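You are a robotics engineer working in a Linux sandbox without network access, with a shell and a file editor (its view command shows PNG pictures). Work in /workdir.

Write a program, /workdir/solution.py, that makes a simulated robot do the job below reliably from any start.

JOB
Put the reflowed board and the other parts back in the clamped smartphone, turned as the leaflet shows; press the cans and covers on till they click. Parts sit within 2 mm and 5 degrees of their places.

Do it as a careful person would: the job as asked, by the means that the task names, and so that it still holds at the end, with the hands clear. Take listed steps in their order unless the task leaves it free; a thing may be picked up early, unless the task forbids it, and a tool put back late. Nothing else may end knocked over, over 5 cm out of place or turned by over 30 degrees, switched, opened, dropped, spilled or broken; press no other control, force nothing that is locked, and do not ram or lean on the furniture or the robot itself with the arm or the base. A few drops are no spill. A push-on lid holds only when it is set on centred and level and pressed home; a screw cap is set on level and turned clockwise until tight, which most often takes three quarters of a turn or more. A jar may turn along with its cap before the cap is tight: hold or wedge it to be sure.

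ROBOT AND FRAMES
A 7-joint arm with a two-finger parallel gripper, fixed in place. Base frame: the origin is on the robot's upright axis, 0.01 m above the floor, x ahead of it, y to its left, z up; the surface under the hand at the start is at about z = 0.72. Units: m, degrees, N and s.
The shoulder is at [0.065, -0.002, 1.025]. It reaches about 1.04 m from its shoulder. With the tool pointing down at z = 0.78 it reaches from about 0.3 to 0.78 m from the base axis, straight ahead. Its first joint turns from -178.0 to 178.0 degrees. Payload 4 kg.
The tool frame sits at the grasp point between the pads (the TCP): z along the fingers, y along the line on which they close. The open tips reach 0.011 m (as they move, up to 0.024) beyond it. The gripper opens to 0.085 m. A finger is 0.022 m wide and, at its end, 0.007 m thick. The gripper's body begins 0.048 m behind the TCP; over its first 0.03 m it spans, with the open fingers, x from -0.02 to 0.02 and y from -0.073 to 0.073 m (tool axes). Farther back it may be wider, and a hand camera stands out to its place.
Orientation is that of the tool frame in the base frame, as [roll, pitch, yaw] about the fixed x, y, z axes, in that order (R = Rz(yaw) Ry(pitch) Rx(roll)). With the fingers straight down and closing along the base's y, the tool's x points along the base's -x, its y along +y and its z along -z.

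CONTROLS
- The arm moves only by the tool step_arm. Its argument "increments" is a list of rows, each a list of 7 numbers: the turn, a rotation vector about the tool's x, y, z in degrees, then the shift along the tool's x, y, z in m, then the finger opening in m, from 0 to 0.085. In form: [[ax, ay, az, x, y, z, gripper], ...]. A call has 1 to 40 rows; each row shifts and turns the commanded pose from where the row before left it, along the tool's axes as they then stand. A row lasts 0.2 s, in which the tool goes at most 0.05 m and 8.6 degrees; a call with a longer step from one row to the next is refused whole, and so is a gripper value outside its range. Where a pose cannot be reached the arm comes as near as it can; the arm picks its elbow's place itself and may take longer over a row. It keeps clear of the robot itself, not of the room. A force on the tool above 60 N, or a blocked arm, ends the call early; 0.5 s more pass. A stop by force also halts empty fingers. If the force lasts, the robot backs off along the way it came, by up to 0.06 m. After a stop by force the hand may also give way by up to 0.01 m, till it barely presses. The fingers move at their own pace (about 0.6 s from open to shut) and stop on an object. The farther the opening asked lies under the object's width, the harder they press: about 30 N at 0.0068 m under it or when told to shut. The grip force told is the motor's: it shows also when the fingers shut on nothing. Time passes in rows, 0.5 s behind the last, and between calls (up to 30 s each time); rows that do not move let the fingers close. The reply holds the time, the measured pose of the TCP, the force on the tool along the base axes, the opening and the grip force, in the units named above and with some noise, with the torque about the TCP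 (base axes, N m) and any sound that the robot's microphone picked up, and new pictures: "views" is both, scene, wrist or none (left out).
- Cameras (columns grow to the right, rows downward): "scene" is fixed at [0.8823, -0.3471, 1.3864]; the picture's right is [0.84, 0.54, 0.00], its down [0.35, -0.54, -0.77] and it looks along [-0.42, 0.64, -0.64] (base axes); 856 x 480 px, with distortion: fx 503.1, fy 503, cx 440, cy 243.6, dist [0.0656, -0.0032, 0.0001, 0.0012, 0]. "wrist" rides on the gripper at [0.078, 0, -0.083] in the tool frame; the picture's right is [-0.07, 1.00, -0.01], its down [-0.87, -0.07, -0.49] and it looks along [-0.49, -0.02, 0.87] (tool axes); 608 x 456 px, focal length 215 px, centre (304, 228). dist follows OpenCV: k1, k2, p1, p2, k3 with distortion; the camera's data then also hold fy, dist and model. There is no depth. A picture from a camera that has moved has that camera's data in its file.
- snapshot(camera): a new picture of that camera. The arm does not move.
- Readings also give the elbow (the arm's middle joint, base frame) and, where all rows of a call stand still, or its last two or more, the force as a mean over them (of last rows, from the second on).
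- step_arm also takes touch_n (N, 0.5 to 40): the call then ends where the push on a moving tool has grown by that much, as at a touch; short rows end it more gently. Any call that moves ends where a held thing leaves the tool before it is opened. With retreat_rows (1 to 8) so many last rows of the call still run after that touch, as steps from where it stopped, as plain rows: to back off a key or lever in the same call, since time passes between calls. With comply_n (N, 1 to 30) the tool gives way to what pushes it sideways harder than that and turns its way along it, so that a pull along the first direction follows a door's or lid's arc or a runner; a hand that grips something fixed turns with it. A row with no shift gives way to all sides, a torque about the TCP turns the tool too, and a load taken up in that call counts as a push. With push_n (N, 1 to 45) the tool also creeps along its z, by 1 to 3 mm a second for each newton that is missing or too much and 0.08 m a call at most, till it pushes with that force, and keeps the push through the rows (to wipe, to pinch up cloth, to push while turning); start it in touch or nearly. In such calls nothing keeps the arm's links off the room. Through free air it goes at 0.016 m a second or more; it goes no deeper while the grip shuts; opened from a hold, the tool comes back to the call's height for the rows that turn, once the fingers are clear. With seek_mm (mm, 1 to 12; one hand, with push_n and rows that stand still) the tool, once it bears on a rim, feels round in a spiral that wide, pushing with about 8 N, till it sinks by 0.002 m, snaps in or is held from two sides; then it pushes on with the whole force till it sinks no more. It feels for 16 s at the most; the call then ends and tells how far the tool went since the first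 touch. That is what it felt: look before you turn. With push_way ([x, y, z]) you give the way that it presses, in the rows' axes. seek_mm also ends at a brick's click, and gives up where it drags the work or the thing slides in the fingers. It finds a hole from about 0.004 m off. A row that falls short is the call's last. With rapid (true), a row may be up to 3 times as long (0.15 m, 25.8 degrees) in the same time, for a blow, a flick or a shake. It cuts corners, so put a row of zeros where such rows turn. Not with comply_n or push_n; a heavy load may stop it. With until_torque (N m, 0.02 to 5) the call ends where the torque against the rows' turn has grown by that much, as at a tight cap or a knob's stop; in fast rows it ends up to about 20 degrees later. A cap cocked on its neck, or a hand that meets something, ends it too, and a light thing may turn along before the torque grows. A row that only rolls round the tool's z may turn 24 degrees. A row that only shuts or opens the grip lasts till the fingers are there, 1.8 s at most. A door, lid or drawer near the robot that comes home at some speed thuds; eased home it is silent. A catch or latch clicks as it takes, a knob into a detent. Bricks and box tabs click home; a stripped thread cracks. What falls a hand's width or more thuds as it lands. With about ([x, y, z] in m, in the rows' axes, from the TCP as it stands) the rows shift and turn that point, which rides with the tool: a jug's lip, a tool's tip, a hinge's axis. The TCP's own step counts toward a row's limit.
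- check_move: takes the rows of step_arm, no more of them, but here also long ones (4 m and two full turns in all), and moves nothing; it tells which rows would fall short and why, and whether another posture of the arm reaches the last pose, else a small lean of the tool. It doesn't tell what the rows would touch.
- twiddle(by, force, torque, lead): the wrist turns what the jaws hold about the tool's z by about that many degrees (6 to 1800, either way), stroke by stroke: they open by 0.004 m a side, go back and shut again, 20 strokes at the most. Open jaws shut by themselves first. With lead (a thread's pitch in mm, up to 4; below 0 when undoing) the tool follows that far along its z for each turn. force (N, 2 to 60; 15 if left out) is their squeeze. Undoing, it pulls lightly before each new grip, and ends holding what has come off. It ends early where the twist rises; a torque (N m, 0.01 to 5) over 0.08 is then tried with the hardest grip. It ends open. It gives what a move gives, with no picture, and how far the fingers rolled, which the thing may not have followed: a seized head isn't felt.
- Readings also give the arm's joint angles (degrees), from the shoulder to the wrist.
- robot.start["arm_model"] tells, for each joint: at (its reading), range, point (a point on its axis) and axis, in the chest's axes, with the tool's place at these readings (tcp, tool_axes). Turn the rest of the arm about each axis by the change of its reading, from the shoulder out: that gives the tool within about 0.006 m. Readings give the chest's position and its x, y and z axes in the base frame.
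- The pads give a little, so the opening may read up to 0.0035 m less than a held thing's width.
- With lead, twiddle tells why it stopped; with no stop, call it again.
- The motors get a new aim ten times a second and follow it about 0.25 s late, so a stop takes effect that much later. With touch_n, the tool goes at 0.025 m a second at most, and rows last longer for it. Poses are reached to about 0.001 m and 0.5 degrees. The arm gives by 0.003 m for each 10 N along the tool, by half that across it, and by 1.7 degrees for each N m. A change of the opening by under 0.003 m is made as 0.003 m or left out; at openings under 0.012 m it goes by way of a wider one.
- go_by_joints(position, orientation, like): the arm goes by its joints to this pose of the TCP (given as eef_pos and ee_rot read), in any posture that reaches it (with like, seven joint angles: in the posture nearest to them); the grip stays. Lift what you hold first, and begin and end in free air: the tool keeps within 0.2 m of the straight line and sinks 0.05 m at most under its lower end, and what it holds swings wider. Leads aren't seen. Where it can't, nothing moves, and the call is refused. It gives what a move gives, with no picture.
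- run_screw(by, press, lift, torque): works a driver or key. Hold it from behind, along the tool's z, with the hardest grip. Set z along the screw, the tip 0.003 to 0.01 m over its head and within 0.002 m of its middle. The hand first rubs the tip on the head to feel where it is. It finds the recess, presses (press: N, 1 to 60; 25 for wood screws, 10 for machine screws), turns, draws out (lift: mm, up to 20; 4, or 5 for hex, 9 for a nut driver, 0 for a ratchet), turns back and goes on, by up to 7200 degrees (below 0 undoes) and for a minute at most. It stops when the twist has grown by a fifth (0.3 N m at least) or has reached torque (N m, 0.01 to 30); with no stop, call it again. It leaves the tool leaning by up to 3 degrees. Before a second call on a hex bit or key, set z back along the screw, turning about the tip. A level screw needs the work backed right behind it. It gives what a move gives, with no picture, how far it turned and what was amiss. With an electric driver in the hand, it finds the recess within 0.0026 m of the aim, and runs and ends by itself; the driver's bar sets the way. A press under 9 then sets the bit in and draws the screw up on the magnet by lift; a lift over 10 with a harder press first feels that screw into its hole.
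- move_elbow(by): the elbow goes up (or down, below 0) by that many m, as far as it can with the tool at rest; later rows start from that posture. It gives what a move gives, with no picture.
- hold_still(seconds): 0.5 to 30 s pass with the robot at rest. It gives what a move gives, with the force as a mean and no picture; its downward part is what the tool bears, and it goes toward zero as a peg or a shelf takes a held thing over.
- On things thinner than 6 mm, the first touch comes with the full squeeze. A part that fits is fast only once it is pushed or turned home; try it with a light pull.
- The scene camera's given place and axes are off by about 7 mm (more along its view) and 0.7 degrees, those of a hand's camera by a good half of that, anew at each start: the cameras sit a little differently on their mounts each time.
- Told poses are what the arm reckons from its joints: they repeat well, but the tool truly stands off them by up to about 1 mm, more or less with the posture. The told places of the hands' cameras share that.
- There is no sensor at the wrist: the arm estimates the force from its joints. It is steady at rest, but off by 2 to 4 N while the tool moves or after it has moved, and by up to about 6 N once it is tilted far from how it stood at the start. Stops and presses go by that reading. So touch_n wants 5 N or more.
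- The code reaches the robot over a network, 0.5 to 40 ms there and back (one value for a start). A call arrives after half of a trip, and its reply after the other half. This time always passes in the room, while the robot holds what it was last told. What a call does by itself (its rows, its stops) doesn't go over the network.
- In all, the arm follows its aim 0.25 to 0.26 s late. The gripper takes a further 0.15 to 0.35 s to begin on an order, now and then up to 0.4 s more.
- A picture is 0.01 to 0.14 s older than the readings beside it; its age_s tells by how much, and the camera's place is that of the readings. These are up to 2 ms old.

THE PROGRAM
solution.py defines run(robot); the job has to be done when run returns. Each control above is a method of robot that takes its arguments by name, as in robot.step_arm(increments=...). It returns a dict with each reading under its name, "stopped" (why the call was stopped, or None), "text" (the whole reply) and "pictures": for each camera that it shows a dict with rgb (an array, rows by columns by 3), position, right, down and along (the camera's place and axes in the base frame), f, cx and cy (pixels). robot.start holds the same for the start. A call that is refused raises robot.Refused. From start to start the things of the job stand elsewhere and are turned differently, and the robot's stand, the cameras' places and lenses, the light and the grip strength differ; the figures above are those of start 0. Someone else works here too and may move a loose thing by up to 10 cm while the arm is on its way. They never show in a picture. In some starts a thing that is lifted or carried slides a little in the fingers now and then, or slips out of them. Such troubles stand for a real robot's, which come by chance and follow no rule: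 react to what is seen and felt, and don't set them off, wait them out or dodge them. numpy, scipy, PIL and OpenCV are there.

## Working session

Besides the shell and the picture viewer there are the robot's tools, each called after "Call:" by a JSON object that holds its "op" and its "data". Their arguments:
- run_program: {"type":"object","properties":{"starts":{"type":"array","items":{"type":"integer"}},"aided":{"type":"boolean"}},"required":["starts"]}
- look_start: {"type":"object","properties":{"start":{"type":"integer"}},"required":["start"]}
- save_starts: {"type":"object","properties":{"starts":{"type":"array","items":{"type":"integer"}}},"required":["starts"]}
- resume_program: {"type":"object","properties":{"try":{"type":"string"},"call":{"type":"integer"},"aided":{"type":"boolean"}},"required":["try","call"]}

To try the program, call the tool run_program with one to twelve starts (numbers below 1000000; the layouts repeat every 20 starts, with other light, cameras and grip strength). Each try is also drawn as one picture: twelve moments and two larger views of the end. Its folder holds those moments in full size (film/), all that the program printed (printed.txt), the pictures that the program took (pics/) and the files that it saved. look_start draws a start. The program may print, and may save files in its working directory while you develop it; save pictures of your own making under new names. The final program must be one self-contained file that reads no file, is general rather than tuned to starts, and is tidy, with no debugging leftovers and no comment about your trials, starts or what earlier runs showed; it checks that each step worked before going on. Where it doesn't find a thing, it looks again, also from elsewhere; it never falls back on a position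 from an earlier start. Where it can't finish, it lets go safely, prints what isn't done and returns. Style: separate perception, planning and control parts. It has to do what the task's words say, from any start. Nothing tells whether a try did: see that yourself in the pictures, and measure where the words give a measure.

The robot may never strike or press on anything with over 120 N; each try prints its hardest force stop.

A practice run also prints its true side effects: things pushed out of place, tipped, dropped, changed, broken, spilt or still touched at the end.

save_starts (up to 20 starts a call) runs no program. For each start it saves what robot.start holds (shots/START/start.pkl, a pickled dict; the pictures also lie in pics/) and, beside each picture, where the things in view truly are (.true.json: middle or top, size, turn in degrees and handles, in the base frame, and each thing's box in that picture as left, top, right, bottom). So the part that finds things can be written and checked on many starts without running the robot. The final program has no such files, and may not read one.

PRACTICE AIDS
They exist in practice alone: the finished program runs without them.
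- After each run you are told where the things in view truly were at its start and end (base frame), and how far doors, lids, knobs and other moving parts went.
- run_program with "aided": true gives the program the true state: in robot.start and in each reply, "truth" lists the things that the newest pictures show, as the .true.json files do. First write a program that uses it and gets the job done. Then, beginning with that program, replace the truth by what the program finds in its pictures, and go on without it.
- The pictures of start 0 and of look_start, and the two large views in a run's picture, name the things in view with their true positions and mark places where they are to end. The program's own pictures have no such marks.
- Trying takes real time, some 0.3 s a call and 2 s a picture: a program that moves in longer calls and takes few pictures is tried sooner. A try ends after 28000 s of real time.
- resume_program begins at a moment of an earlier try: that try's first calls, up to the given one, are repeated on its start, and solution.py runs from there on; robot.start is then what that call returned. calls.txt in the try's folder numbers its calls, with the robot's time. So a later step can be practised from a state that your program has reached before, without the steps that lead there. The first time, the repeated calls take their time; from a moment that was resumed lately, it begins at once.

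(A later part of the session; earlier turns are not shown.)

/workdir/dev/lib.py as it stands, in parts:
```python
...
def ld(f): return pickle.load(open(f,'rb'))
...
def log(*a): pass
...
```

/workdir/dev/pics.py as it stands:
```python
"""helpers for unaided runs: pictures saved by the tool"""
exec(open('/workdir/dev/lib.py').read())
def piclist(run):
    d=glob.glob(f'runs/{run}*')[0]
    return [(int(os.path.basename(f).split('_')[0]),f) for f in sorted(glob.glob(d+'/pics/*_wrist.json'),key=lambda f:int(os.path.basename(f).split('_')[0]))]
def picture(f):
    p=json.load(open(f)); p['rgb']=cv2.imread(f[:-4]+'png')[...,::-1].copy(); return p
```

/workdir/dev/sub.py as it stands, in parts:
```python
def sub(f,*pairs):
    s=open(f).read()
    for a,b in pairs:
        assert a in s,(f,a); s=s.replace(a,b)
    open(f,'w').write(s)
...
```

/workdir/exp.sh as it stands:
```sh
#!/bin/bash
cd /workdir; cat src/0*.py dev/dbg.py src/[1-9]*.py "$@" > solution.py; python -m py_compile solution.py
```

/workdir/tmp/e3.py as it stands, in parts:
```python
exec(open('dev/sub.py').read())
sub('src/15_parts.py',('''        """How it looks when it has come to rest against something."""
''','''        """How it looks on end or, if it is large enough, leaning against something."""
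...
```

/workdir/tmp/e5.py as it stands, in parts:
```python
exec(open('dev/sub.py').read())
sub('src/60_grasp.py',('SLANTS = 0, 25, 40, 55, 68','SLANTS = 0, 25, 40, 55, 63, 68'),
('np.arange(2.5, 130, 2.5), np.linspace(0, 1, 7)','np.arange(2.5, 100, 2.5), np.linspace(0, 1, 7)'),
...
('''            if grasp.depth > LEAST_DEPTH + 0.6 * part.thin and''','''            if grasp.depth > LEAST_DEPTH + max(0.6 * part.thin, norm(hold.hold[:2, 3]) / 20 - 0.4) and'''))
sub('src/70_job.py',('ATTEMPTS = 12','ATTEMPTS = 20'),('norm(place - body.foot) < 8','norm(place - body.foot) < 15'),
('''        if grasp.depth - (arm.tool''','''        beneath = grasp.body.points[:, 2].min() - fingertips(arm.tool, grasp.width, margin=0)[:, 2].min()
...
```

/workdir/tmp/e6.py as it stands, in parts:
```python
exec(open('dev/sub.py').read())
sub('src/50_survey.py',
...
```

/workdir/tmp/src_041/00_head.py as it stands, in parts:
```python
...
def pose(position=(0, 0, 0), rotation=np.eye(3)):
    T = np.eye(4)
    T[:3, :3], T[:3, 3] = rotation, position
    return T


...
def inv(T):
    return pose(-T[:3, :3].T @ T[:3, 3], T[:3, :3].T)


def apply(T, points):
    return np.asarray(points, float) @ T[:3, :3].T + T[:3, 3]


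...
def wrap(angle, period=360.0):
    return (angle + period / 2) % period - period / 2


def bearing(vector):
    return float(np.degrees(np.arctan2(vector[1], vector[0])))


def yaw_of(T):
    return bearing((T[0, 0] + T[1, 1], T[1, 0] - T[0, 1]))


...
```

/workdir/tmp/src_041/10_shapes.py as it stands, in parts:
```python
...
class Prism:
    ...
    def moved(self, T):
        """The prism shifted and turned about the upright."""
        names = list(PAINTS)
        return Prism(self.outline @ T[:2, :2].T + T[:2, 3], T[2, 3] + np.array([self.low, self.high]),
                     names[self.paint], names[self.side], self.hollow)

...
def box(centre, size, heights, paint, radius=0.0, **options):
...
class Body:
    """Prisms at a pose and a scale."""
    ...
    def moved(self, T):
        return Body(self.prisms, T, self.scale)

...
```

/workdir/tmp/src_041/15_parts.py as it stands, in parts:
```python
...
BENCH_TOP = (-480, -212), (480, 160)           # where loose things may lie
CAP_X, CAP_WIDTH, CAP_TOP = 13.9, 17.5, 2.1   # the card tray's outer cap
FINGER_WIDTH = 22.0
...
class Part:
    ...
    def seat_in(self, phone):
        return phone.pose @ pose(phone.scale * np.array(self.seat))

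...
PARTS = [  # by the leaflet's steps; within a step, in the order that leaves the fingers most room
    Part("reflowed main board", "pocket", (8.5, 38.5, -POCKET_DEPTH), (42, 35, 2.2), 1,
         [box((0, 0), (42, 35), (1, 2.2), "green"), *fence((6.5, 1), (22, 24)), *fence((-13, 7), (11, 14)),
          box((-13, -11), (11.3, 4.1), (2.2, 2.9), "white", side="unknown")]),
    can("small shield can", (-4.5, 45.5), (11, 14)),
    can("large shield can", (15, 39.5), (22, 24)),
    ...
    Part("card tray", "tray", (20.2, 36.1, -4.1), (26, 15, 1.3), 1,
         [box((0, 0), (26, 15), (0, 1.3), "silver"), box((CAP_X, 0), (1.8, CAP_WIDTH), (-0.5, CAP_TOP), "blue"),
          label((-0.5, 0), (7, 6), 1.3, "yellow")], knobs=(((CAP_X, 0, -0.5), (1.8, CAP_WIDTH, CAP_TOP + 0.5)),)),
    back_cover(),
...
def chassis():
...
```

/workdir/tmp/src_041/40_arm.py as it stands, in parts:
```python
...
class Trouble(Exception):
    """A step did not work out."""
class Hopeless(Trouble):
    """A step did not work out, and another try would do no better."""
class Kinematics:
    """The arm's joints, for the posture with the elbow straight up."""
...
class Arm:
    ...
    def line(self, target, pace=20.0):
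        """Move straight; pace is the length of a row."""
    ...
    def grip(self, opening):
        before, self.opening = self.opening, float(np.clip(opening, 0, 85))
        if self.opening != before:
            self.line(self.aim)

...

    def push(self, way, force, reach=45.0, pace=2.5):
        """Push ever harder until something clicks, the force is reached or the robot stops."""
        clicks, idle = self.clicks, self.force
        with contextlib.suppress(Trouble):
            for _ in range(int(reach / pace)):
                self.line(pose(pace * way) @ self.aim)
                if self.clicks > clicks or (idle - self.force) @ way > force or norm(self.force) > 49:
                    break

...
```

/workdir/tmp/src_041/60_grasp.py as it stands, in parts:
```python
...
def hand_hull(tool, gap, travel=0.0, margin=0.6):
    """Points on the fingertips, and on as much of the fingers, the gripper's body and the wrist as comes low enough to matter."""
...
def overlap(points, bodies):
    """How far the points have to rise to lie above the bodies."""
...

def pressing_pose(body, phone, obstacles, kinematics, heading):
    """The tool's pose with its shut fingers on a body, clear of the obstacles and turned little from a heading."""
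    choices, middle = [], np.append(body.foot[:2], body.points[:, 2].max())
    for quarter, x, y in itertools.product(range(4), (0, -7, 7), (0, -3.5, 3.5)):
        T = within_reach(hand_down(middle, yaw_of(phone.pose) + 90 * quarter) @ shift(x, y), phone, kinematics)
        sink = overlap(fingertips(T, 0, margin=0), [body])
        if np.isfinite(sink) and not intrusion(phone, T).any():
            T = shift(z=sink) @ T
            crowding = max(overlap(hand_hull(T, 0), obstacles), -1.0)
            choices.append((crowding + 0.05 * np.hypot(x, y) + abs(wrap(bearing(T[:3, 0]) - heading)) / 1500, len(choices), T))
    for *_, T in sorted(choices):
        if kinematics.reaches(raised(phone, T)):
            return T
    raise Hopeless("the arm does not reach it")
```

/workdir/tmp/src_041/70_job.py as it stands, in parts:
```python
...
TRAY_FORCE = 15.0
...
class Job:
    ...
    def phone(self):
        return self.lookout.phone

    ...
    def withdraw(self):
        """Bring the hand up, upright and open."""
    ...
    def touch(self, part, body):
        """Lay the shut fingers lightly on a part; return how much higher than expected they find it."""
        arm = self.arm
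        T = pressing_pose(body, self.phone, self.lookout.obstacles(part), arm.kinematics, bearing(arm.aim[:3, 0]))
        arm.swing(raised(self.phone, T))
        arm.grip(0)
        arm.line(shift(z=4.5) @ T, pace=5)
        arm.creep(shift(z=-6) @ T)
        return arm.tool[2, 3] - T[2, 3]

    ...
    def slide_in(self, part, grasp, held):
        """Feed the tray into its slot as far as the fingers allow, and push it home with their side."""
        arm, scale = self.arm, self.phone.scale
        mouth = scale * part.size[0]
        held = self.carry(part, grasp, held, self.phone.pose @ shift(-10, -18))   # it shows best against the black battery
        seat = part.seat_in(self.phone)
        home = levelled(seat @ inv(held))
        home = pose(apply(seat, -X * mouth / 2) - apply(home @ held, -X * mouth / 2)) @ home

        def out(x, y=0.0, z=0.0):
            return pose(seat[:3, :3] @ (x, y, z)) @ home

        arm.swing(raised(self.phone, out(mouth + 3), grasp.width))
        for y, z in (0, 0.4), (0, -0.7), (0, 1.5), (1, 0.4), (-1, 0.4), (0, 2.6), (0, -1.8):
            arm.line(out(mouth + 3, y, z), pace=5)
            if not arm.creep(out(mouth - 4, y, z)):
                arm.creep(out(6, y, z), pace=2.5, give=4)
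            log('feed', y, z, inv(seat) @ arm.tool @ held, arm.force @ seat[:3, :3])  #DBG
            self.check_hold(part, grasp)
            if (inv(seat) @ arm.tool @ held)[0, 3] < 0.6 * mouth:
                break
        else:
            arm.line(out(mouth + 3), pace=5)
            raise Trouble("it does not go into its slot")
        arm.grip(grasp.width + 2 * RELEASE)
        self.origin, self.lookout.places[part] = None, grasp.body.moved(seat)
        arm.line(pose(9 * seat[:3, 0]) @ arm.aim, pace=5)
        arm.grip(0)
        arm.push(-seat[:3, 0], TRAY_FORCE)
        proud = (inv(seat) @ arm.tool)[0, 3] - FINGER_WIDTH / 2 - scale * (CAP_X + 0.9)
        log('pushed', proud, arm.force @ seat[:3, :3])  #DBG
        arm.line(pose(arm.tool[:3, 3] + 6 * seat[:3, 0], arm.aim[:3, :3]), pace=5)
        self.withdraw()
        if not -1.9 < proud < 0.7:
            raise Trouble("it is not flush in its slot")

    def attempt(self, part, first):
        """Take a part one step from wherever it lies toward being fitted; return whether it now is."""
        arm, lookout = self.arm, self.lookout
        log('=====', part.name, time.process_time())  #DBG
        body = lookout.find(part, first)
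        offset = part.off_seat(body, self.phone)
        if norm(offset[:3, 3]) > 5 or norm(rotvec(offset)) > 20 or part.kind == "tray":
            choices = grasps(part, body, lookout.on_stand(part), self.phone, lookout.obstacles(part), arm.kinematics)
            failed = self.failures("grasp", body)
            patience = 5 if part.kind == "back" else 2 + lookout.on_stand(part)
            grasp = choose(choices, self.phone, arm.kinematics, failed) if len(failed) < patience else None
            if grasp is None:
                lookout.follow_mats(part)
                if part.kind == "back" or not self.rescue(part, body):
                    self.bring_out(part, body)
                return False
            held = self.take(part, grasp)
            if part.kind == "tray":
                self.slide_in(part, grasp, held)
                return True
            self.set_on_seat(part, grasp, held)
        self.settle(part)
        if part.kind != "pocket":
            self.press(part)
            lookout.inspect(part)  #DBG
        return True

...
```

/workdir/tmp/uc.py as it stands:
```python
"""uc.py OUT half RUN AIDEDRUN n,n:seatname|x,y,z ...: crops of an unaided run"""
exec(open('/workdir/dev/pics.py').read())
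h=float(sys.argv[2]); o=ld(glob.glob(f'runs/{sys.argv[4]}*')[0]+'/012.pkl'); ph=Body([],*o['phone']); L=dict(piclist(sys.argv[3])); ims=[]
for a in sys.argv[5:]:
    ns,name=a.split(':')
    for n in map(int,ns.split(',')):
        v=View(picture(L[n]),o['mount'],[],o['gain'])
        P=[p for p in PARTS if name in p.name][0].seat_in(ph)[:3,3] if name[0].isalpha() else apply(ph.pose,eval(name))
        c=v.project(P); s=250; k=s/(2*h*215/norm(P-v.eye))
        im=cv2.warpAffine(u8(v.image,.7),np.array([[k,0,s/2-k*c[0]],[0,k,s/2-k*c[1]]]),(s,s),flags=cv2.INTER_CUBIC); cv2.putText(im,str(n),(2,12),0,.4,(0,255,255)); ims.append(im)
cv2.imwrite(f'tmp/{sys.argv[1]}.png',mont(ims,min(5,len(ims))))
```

```bash
cd /workdir && export OMP_NUM_THREADS=1; grep -A4 "===== audio" runs/043_start121/log.txt | cut -c1-150;  python - <<'EOF'
exec(open('/workdir/dev/pics.py').read())
o=ld('runs/043_start121/012.pkl'); P=o['phone'][0]
for n in range(9,18):
    for t in ld(f'runs/043_start121/{n:03d}.pkl')['truth']:
        if 'jack' in t['name']: r=apply(inv(P),1000*np.array(t['centre'])),t['yaw']-yaw_of(P)
print(r)
EOF
python tmp/uc.py k120 22 042_start121 043_start121 441,443,471,501,532:earpiece 592,594,596,613,615,653,684,850,897,978:-287,-95,-16
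```

```text
463/74 ===== audio jack 34.003
465/75 recognise audio jack [0.62 0.95 64 0.89 0.87 0.69] [-0.1 -0.2 1.7 0.2 0.1 0]
465/75 grasp [0 -0 23.11] 0 lean 0 depth 5.012 cost 3.869
469/77 measure 0.711 194 [0 -0 2.1 0.2 0 0] level -14.97
478/77 gripped [-0 0.27 -0.1 -0.1 -0.1 -0.05] 0.000387 18.3
(array([-317.63,  -80.05,  -14.49]), 126.42752895706776)
```

View /workdir/tmp/k120.png

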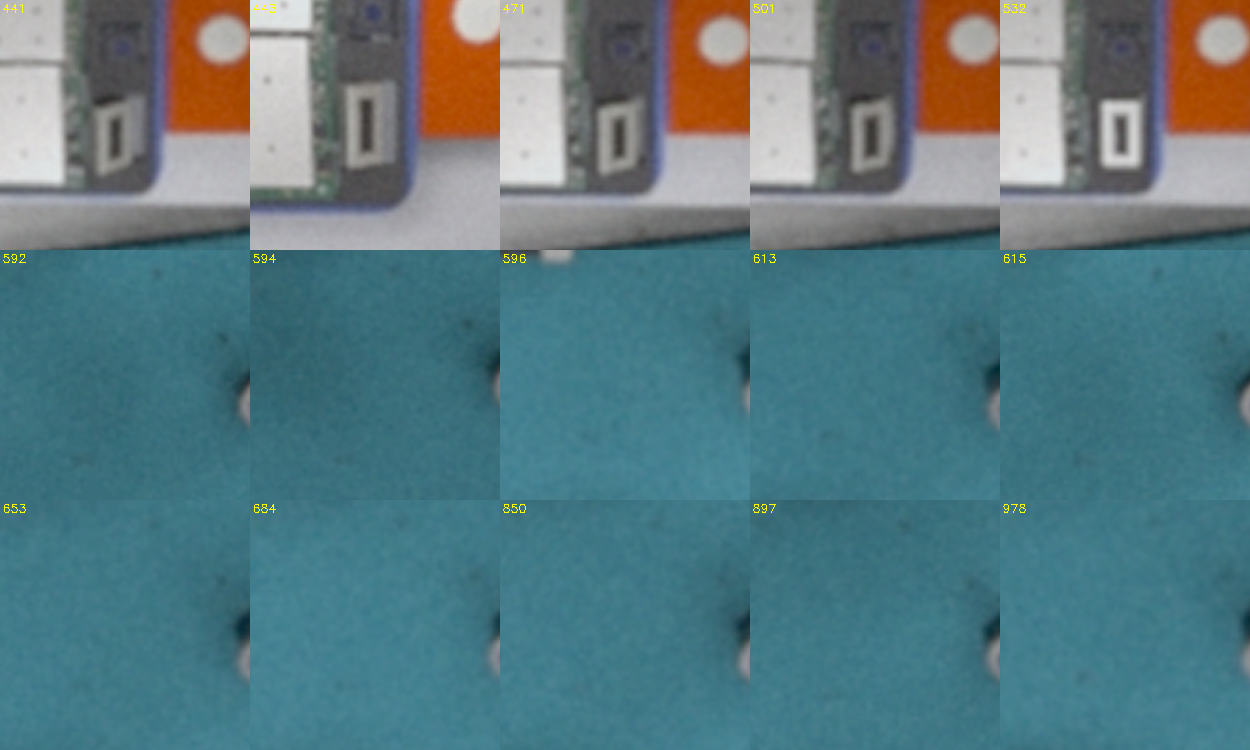

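```bash
cd /workdir && export OMP_NUM_THREADS=1; python tmp/uc.py k121 28 042_start121 043_start121 594,596,613,615,655,686,852,899,980,1056:-317,-80,-16
```

```text
(no output)
```

View /workdir/tmp/k121.png

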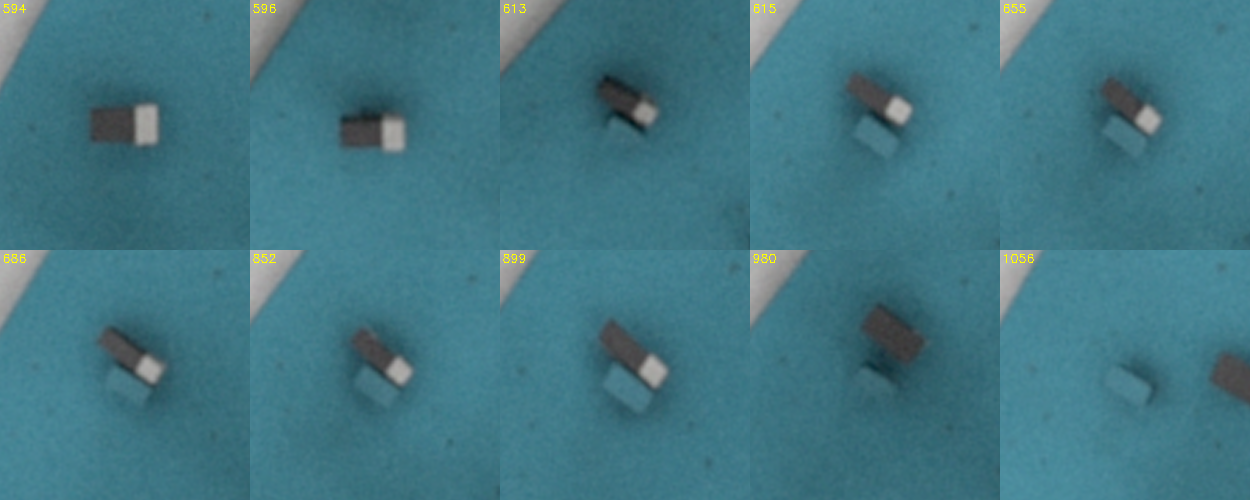

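```bash
cd /workdir && cat > tmp/e7.py <<'EOF'
exec(open('dev/sub.py').read())
s=open('src/70_job.py').read()
a=s.index("        arm.line(pose(9 * seat[:3, 0]) @ arm.aim, pace=5)"); b=s.index("    def attempt(self, part, first):")
s=s[:a]+'''        arm.line(out(mouth + 3, y, z), pace=5)

    def push_home(self, part):
        """Push the tray in with the side of the shut fingers, until its cap lies on the phone's side as that is felt nearby."""
        arm, seat, start = self.arm, part.seat_in(self.phone), self.arm.aim

        def stop(aside, force):
            T = pose(aside * seat[:3, 1]) @ start
            arm.line(T, pace=10)
            arm.push(-seat[:3, 0], force)
            reached = (inv(seat) @ arm.tool)[0, 3]
            log('stop', aside, inv(self.phone.pose) @ arm.tool, arm.force @ seat[:3, :3])  #DBG
            arm.line(T, pace=10)
            return reached

        arm.grip(0)
        if arm.gap > 3:
            raise Trouble("the fingers did not get clear of it")
        home = stop(-30, TRAY_FORCE / 2) + CAP_THICKNESS * self.phone.scale
        proud = stop(0, TRAY_FORCE) - home
        if proud > 0.6:
            proud = stop(0, 2 * TRAY_FORCE) - home
        log('pushed', proud)  #DBG
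        self.withdraw()
        if proud > 1.5:
            raise Hopeless("it is stuck in its slot")
        if proud < -1.1:
            raise Trouble("it is not in its slot")

'''+s[b:]
open('src/70_job.py','w').write(s)
sub('src/70_job.py',
('"""Feed the tray into its slot as far as the fingers allow, and push it home with their side."""','"""Feed the tray into its slot as far as the fingers allow, and draw them back."""'),
("""                self.slide_in(part, grasp, held)
""","""                self.slide_in(part, grasp, held)
                self.push_home(part)
"""),
("T = pressing_pose(body, self.phone,","T = pressing_pose(part, body, self.phone,"))
sub('src/15_parts.py',
("CAP_X, CAP_WIDTH, CAP_TOP = 13.9, 17.5, 2.1   # the card tray's outer cap","CAP_X, CAP_THICKNESS, CAP_WIDTH, CAP_TOP = 13.9, 1.8, 17.5, 2.1   # the card tray's outer cap"),
("box((CAP_X, 0), (1.8, CAP_WIDTH)","box((CAP_X, 0), (CAP_THICKNESS, CAP_WIDTH)"),
("(1.8, CAP_WIDTH, CAP_TOP + 0.5)","(CAP_THICKNESS, CAP_WIDTH, CAP_TOP + 0.5)"))
sub('src/40_arm.py',("reach=45.0","reach=55.0"))
sub('src/60_grasp.py',
("def pressing_pose(body, phone,","def pressing_pose(part, body, phone,"),
("""    for quarter, x, y in itertools.product(range(4), (0, -7, 7), (0, -3.5, 3.5)):
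""","""    aside = 3.5 * (part.symmetry >= 4)   # a round top is touched with one fingertip, and not by its rim between both
    for quarter, x, y in itertools.product(range(4), (0, -7, 7), (0, -3.5, 3.5)):
"""),
("""            crowding = max(overlap(hand_hull(T, 0), obstacles), -1.0)
            choices.append((crowding + 0.05 * np.hypot(x, y) + abs(wrap(bearing(T[:3, 0]) - heading)) / 1500, len(choices), T))
""","""            cost = max(overlap(hand_hull(T, 0), obstacles), -1.0) + 0.05 * np.hypot(x, abs(y) - aside)
            choices.append((cost + abs(wrap(bearing(T[:3, 0]) - heading)) / 1500, len(choices), T))
"""))
EOF
python tmp/e7.py && sed -i "s/^ONLY = .*/ONLY = ('tray',)/" dev/only.py && ./exp.sh dev/only.py; export OMP_NUM_THREADS=1; cat > tmp/pp.py <<'EOF'
exec(open('/workdir/dev/lib.py').read())
o=ld('runs/043_start126/012.pkl'); K=Kinematics(ld('shots/6/start.pkl')); ph=Body(chassis(),*o['phone'])
for p in PARTS:
    b=Body(p.prisms,p.seat_in(ph),ph.scale)
    if p.kind!='tray':
        r=[]
        for h in (0,90,180):
            T=pressing_pose(p,b,ph,[ph],K,yaw_of(ph.pose)+h); r.append((round(wrap(bearing(T[:3,0])-yaw_of(ph.pose))),*apply(inv(T),b.foot)[:2].round(1).tolist(),round(overlap(hand_hull(T,0),[ph]),1)))
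        print(p.name,r)
    ph=replace(ph,prisms=ph.prisms+[q.moved(pose(p.seat)) for q in p.prisms])
EOF
python tmp/pp.py
```

```text
reflowed main board [(0, 0.0, 0.0, -3.0), (90, 0.0, 0.0, -3.0), (-180, -0.0, 0.0, -3.0)]
small shield can [(0, 0.0, 0.0, -0.8), (90, 0.0, 0.0, -0.8), (-180, -0.0, 0.0, -0.8)]
large shield can [(0, -0.0, 0.0, -0.8), (90, 0.0, 0.0, -0.8), (-180, -0.0, 0.0, -0.8)]
wide camera [(0, 0.0, 3.5, -1.3), (90, 0.0, 3.5, -3.5), (-180, -0.0, 3.5, -1.3)]
macro camera [(0, 0.0, -3.5, -2.8), (0, 0.0, -3.5, -2.8), (-180, -0.0, 3.5, -2.8)]
main camera [(0, 0.0, 3.5, -4.1), (0, 0.0, 3.5, -4.1), (-180, -0.0, 3.5, -1.5)]
selfie camera [(0, 0.0, 3.5, -2.1), (0, 0.0, 3.5, -2.1), (-180, -0.0, -3.5, -2.1)]
earpiece [(0, 0.0, -0.0, -1.8), (0, 0.0, -0.0, -1.8), (-180, -0.0, 0.0, -1.8)]
port board [(0, -0.0, 0.0, -1.8), (90, 0.0, 0.0, -1.8), (-180, 0.0, 0.0, -1.8)]
audio jack [(90, 0.0, 0.0, -2.3), (90, 0.0, 0.0, -2.3), (90, 0.0, 0.0, -2.3)]
coin motor [(0, 0.0, 3.5, -1.7), (90, 0.0, 3.5, -1.7), (-180, 0.0, 3.5, -1.7)]
loudspeaker [(90, 0.0, 0.0, -2.4), (90, 0.0, 0.0, -2.4), (90, 0.0, 0.0, -2.4)]
phone battery [(0, 0.0, 0.0, -4.2), (90, 0.0, 0.0, -4.2), (-180, -0.0, 0.0, -4.2)]
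lower cover [(0, 0.0, 0.0, -1.2), (0, 0.0, 0.0, -1.2), (-180, 0.0, 0.0, -1.2)]
board cover [(0, 0.0, 0.0, -0.8), (90, 0.0, 0.0, -0.8), (-180, -0.0, 0.0, -0.8)]
back cover [(0, -0.0, 0.0, -2.4), (90, 0.0, 0.0, -2.4), (-180, -0.0, 0.0, -2.4)]
```

Call:
{"op": "run_program", "data": {"starts": [126,96,85,103,81], "aided": true}}

```text
start 126: the program ran to its end; ended at 174 s after 125 calls; force stops 0; side effects: none; picture: runs/045_start126/film.png
truly, at the start (base frame, m): reflowed main board middle [0.454, 0.564, 0.75], turned -35.0 degrees; main camera middle [0.448, 0.505, 0.751], turned -56.0 degrees; wide camera middle [0.403, 0.526, 0.751], turned -180.0 degrees; macro camera middle [0.357, 0.55, 0.751], turned -34.0 degrees; selfie camera middle [0.333, 0.502, 0.75], turned 165.0 degrees; earpiece middle [0.291, 0.524, 0.75], turned -10.0 degrees; audio jack middle [0.377, 0.48, 0.75], turned 60.0 degrees; loudspeaker middle [0.42, 0.461, 0.75], turned -9.0 degrees; port board middle [0.39, 0.404, 0.75], turned 1.0 degrees; phone battery middle [0.668, 0.276, 0.751], turned 155.0 degrees; card tray middle [0.532, 0.159, 0.749], turned -45.0 degrees; large shield can middle [0.405, 0.592, 0.748], turned 155.0 degrees; small shield can middle [0.35, 0.62, 0.748], turned 52.0 degrees; board cover middle [0.601, 0.209, 0.748], turned -61.0 degrees; lower cover middle [0.307, 0.442, 0.748], turned 154.0 degrees; back cover middle [0.684, 0.136, 0.747], turned 146.0 degrees
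truly, at the end (base frame, m): reflowed main board middle [0.454, 0.564, 0.75], turned -35.0 degrees; main camera middle [0.448, 0.505, 0.751], turned -56.0 degrees; wide camera middle [0.403, 0.526, 0.751], turned -180.0 degrees; macro camera middle [0.357, 0.55, 0.751], turned -34.0 degrees; earpiece middle [0.291, 0.524, 0.75], turned -10.0 degrees; audio jack middle [0.377, 0.48, 0.75], turned 60.0 degrees; loudspeaker middle [0.42, 0.461, 0.75], turned -9.0 degrees; port board middle [0.39, 0.404, 0.75], turned 1.0 degrees; phone battery middle [0.668, 0.276, 0.751], turned 155.0 degrees; card tray middle [0.583, 0.351, 0.76], turned -46.0 degrees; large shield can middle [0.405, 0.592, 0.748], turned 155.0 degrees; small shield can middle [0.35, 0.62, 0.748], turned 52.0 degrees; board cover middle [0.601, 0.209, 0.748], turned -61.0 degrees; lower cover middle [0.307, 0.442, 0.748], turned 154.0 degrees; back cover middle [0.684, 0.136, 0.747], turned 146.0 degrees; blue parts board middle [0.647, 0.184, 0.742], turned -44.0 degrees

start 96: the program ran to its end; ended at 184 s after 124 calls; force stops 0; side effects: none; picture: runs/045_start96/film.png
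truly, at the start (base frame, m): reflowed main board middle [0.47, 0.444, 0.749], turned -63.0 degrees; main camera middle [0.426, 0.401, 0.75], turned 151.0 degrees; wide camera middle [0.397, 0.446, 0.75], turned 129.0 degrees; macro camera middle [0.371, 0.482, 0.75], turned 100.0 degrees; earpiece middle [0.298, 0.494, 0.749], turned -47.0 degrees; coin motor middle [0.327, 0.453, 0.749], turned -55.0 degrees; audio jack middle [0.355, 0.415, 0.749], turned -172.0 degrees; loudspeaker middle [0.381, 0.372, 0.749], turned -64.0 degrees; port board middle [0.329, 0.342, 0.749], turned 151.0 degrees; phone battery middle [0.729, 0.281, 0.749], turned 148.0 degrees; card tray middle [0.61, 0.145, 0.748], turned 147.0 degrees; large shield can middle [0.435, 0.498, 0.747], turned 131.0 degrees; small shield can middle [0.399, 0.549, 0.747], turned -153.0 degrees; board cover middle [0.665, 0.204, 0.746], turned -33.0 degrees; lower cover middle [0.276, 0.412, 0.746], turned -49.0 degrees; back cover middle [0.827, 0.093, 0.741], turned -14.0 degrees
truly, at the end (base frame, m): reflowed main board middle [0.47, 0.444, 0.749], turned -63.0 degrees; main camera middle [0.426, 0.401, 0.75], turned 151.0 degrees; wide camera middle [0.397, 0.446, 0.75], turned 129.0 degrees; audio jack middle [0.355, 0.415, 0.749], turned -172.0 degrees; loudspeaker middle [0.381, 0.372, 0.749], turned -64.0 degrees; port board middle [0.329, 0.342, 0.749], turned 151.0 degrees; phone battery middle [0.729, 0.281, 0.749], turned 148.0 degrees; card tray middle [0.592, 0.332, 0.759], turned -43.0 degrees; large shield can middle [0.435, 0.498, 0.747], turned 131.0 degrees; small shield can middle [0.399, 0.549, 0.747], turned -153.0 degrees; board cover middle [0.665, 0.203, 0.746],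 turned -33.0 degrees; lower cover middle [0.276, 0.412, 0.746], turned -49.0 degrees; back cover middle [0.827, 0.093, 0.741], turned -14.0 degrees; blue parts board middle [0.719, 0.187, 0.74], turned -39.0 degrees; leaflet middle [0.747, 0.504, 0.871], turned -43.0 degrees; blue parts board middle [0.357, 0.444, 0.74], turned -55.0 degrees

start 85: the program ran to its end; ended at 169 s after 119 calls; force stops 0; side effects: none; picture: runs/045_start85/film.png
truly, at the start (base frame, m): reflowed main board middle [0.544, 0.504, 0.751], turned 170.0 degrees; main camera middle [0.516, 0.455, 0.753], turned -59.0 degrees; wide camera middle [0.478, 0.487, 0.752], turned -34.0 degrees; audio jack middle [0.443, 0.447, 0.752], turned 45.0 degrees; loudspeaker middle [0.484, 0.417, 0.752], turned 147.0 degrees; port board middle [0.432, 0.374, 0.751], turned -179.0 degrees; phone battery middle [0.788, 0.184, 0.752], turned 104.0 degrees; card tray middle [0.616, 0.159, 0.75], turned -72.0 degrees; large shield can middle [0.498, 0.547, 0.749], turned -39.0 degrees; small shield can middle [0.453, 0.586, 0.749], turned -136.0 degrees; board cover middle [0.697, 0.166, 0.749], turned 101.0 degrees; lower cover middle [0.368, 0.428, 0.749], turned 143.0 degrees; back cover middle [0.796, 0.013, 0.744], turned 89.0 degrees; blue parts board middle [0.437, 0.477, 0.743], turned -41.0 degrees
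truly, at the end (base frame, m): reflowed main board middle [0.544, 0.504, 0.751], turned 170.0 degrees; main camera middle [0.516, 0.455, 0.753], turned -59.0 degrees; wide camera middle [0.478, 0.487, 0.752], turned -34.0 degrees; audio jack middle [0.443, 0.447, 0.752], turned 45.0 degrees; loudspeaker middle [0.484, 0.417, 0.752], turned 147.0 degrees; port board middle [0.432, 0.374, 0.751], turned -179.0 degrees; phone battery middle [0.788, 0.184, 0.752], turned 104.0 degrees; card tray middle [0.65, 0.332, 0.762], turned -47.0 degrees; large shield can middle [0.498, 0.547, 0.749], turned -39.0 degrees; small shield can middle [0.453, 0.586, 0.749], turned -136.0 degrees; board cover middle [0.697, 0.166, 0.749], turned 101.0 degrees; lower cover middle [0.368, 0.428, 0.749], turned 143.0 degrees; back cover middle [0.796, 0.013, 0.744], turned 89.0 degrees; blue parts board middle [0.724, 0.12, 0.743], turned -77.0 degrees; leaflet middle [0.867, 0.451, 0.87], turned -49.0 degrees; blue parts board middle [0.437, 0.477, 0.743], turned -41.0 degrees

start 103: the program ran to its end; ended at 181 s after 125 calls; force stops 0; side effects: none; picture: runs/045_start103/film.png
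truly, at the start (base frame, m): reflowed main board middle [0.437, 0.51, 0.745], turned 101.0 degrees; main camera middle [0.408, 0.451, 0.746], turned 118.0 degrees; wide camera middle [0.294, 0.483, 0.746], turned 166.0 degrees; macro camera middle [0.33, 0.526, 0.746], turned -51.0 degrees; selfie camera middle [0.293, 0.563, 0.745], turned 137.0 degrees; earpiece middle [0.251, 0.519, 0.745], turned -46.0 degrees; audio jack middle [0.33, 0.447, 0.745], turned -139.0 degrees; loudspeaker middle [0.371, 0.413, 0.745], turned 154.0 degrees; port board middle [0.311, 0.367, 0.745], turned 149.0 degrees; phone battery middle [0.665, 0.319, 0.745], turned -12.0 degrees; card tray middle [0.568, 0.156, 0.744], turned 158.0 degrees; large shield can middle [0.393, 0.553, 0.743], turned 141.0 degrees; small shield can middle [0.346, 0.599, 0.743], turned 36.0 degrees; board cover middle [0.614, 0.226, 0.742], turned 172.0 degrees; lower cover middle [0.247, 0.432, 0.742], turned -44.0 degrees; back cover middle [0.609, 0.052, 0.736], turned 52.0 degrees
truly, at the end (base frame, m): reflowed main board middle [0.437, 0.51, 0.745], turned 101.0 degrees; main camera middle [0.408, 0.451, 0.746], turned 118.0 degrees; wide camera middle [0.294, 0.483, 0.746], turned 166.0 degrees; audio jack middle [0.33, 0.447, 0.745], turned -139.0 degrees; loudspeaker middle [0.371, 0.413, 0.745], turned 154.0 degrees; port board middle [0.311, 0.367, 0.745], turned 149.0 degrees; phone battery middle [0.665, 0.319, 0.745], turned -12.0 degrees; card tray middle [0.553, 0.377, 0.756], turned -40.0 degrees; large shield can middle [0.393, 0.553, 0.743], turned 141.0 degrees; small shield can middle [0.346, 0.599, 0.743], turned 36.0 degrees; board cover middle [0.614, 0.226, 0.742],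 turned 172.0 degrees; lower cover middle [0.247, 0.432, 0.742], turned -44.0 degrees; back cover middle [0.609, 0.052, 0.736], turned 52.0 degrees; blue parts board middle [0.673, 0.212, 0.736], turned -29.0 degrees; leaflet middle [0.654, 0.614, 0.859], turned -41.0 degrees; blue parts board middle [0.324, 0.481, 0.736], turned -44.0 degrees

start 81: the program ran to its end; ended at 177 s after 122 calls; force stops 0; side effects: none; picture: runs/045_start81/film.png
truly, at the start (base frame, m): reflowed main board middle [0.648, 0.274, 0.753], turned 61.0 degrees; main camera middle [0.587, 0.263, 0.754], turned -89.0 degrees; wide camera middle [0.589, 0.315, 0.754], turned -99.0 degrees; loudspeaker middle [0.535, 0.267, 0.753], turned -78.0 degrees; port board middle [0.475, 0.277, 0.753], turned -76.0 degrees; phone battery middle [0.675, -0.024, 0.753], turned -98.0 degrees; card tray middle [0.504, -0.032, 0.752], turned -82.0 degrees; large shield can middle [0.648, 0.334, 0.751], turned 93.0 degrees; small shield can middle [0.65, 0.395, 0.751], turned 176.0 degrees; board cover middle [0.575, -0.029, 0.75], turned 89.0 degrees; lower cover middle [0.473, 0.354, 0.75], turned 88.0 degrees; back cover middle [0.509, -0.294, 0.742], turned 70.0 degrees; blue parts board middle [0.555, 0.337, 0.745], turned -92.0 degrees
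truly, at the end (base frame, m): reflowed main board middle [0.648, 0.274, 0.753], turned 61.0 degrees; main camera middle [0.587, 0.263, 0.754], turned -89.0 degrees; wide camera middle [0.589, 0.315, 0.754], turned -99.0 degrees; earpiece middle [0.535, 0.311, 0.753], turned 88.0 degrees; loudspeaker middle [0.535, 0.267, 0.753], turned -78.0 degrees; port board middle [0.475, 0.277, 0.753], turned -76.0 degrees; phone battery middle [0.677, -0.024, 0.753], turned -98.0 degrees; card tray middle [0.641, 0.071, 0.763], turned -93.0 degrees; large shield can middle [0.648, 0.334, 0.751], turned 93.0 degrees; small shield can middle [0.65, 0.395, 0.751], turned 176.0 degrees; board cover middle [0.577, -0.029, 0.75], turned 89.0 degrees; lower cover middle [0.473, 0.354, 0.75], turned 88.0 degrees; back cover middle [0.509, -0.294, 0.742], turned 70.0 degrees; blue parts board middle [0.605, -0.083, 0.745], turned -83.0 degrees; leaflet middle [0.88, 0.056, 0.88], turned -91.0 degrees; blue parts board middle [0.555, 0.337, 0.745], turned -92.0 degrees
```

```bash
cd /workdir && for d in runs/045*; do echo $d; grep " feed \| stop \| pushed \|TROUBLE" $d/log.txt | cut -c1-130; done
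```

```text
runs/045_start103
85/20 feed 0 0.4 [5.9 -0.09 0.46 -0.11 -0.49 0] [-0.06 0.86 0.7]
103/20 stop -30 [45.59 7.9 14.75 1.3 179.45 0.04] [7.76 0.2 0.39]
121/20 stop 0 [47.26 38 15.26 1.91 178.84 0.18] [13.95 2.61 0.39]
122/20 pushed -0.228
runs/045_start126
85/20 feed 0 0.4 [7.5 0.11 -0.22 0.01 -1.13 -0.02] [1.54 1.15 -3.4]
103/20 stop -30 [43.1 5.43 15.18 -179.89 0.87 -0.85] [9.04 0.53 -3.01]
121/20 stop 0 [44.82 35.22 14.99 -179.79 1.49 -1.63] [17.09 1.89 0.58]
122/20 pushed -0.0637
runs/045_start81
83/20 feed 0 0.4 [5.85 -0.39 0.55 -0.15 0.41 0.22] [1.58 0.65 -0.6]
100/20 stop -30 [44.13 6.01 14.14 179.72 5.83 0.96] [8.65 1.69 0.6]
118/20 stop 0 [45.53 35.97 14.24 179.65 5.19 1.91] [17.43 -3.72 2.8]
119/20 pushed -0.365
runs/045_start85
80/20 feed 0 0.4 [6.38 -0.02 0.1 -0.03 -0.07 -0.08] [1.91 -2.35 1.4]
97/20 stop -30 [42.73 4.95 15.04 179.96 -1.18 1.02] [9.93 -0.85 0.19]
115/20 stop 0 [44.36 34.35 15.12 -179.92 1.8 -2.28] [17.46 0.29 0.08]
116/20 pushed -0.12
runs/045_start96
85/20 feed 0 0.4 [5.64 -0.27 -0.03 0.08 0.03 -0.14] [0.64 0.19 -1.2]
103/20 stop -30 [43.79 5.88 15.6 0.68 179.23 0.28] [10.31 1.58 -0.71]
120/20 stop 0 [45.52 35.47 16.09 1.15 178.83 0.59] [15.36 2.48 -0.11]
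121/20 pushed -0.0627
```

```bash
cd /workdir; ./exp.sh; cat dev/lg.py | head -40
```

```text
"""lg.py RUN... : anomalies only; lg.py RUN -p name : full log of a part; -a: one line for every part"""
import sys,re,glob
args=sys.argv[1:]; part=None; every='-a' in args
if every: args.remove('-a')
if '-p' in args: i=args.index('-p'); part=args[i+1]; del args[i:i+2]
def nums(l): return [float(x) for x in re.findall(r'(?<![\w/.])-?\d+\.?\d*(?:e-?\d+)?(?![/\d])',l.split(' ',1)[1])]
for run in [r for a in args for r in sorted(glob.glob(f'runs/{a}*'))]:
    blocks=re.split(r'(?m)^(?=\S+ =====)',open(run+'/log.txt').read()); print('##',run[5:],len(blocks)-1,'attempts')
    for b in blocks:
        L=b.strip().split('\n'); head=L[0].replace('=====','').rsplit(' ',1)[0]
        if part:
            if part in head: print('\n'.join(l[:170] for l in L if '  phone' not in l))
            continue
        out=[]
        for l in L:
            if ' ' not in l: continue
            k=l.split()[1]; n=nums(l); t=l.split(' ',1)[1].strip(); pic=l.split()[0]
            if k in('=====','phone','touch','opened') or t=='survey misses []' or 'heard: snap' in t:
                if k=='opened' and n[0]<1.5: out.append(t)
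            elif k=='recognise':
                if 'None' in t[:40] or len(n)>9 and (max(abs(n[6]),abs(n[7]))>2.5 or abs(n[9])>8) or n[5]<.42: out.append(pic+' rec '+t[t.find('[') if '[' in t else -4:])
            elif k=='grasp':
                if n[4]>0 or n[5]<4: out.append(t)
            elif k=='measure':
                if n[0]<.5 or len(n)>6 and (max(abs(n[2]),abs(n[3]))>2.4 or abs(n[4])>1.5 and 'back' not in head and 'tray' not in head): out.append(pic+' '+t)
            elif k=='gripped':
                if max(map(abs,n[:3]))>1.3 or abs(n[6])>.8: out.append(pic+' '+t)
            elif k=='held':
                if n[0]>.5 and (max(abs(n[2]),abs(n[3]))>.8 or abs(n[4])>2.1): out.append(pic+' '+t)
            elif k=='release':
                if max(abs(n[0]),abs(n[1]))>.8: out.append(t)
            elif k=='inspect':
                if every or n[0]<.6 and 'selfie' not in head or n[2]<.5 or max(abs(n[3]),abs(n[4]))>.9 or abs(n[8])>3 and 'coin' not in head or len(n)>13 and n[13]>0: out.append(pic+' '+t)
            elif k=='felt':
                if every or abs(n[0])>.8: out.append(t)
            elif k in('feed','fed'):
                if 'True' in t: out.append(t)
            elif k=='press':
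                if 'True' not in t: out.append(t)
            else: out.append(pic+' '+t[:140])
```

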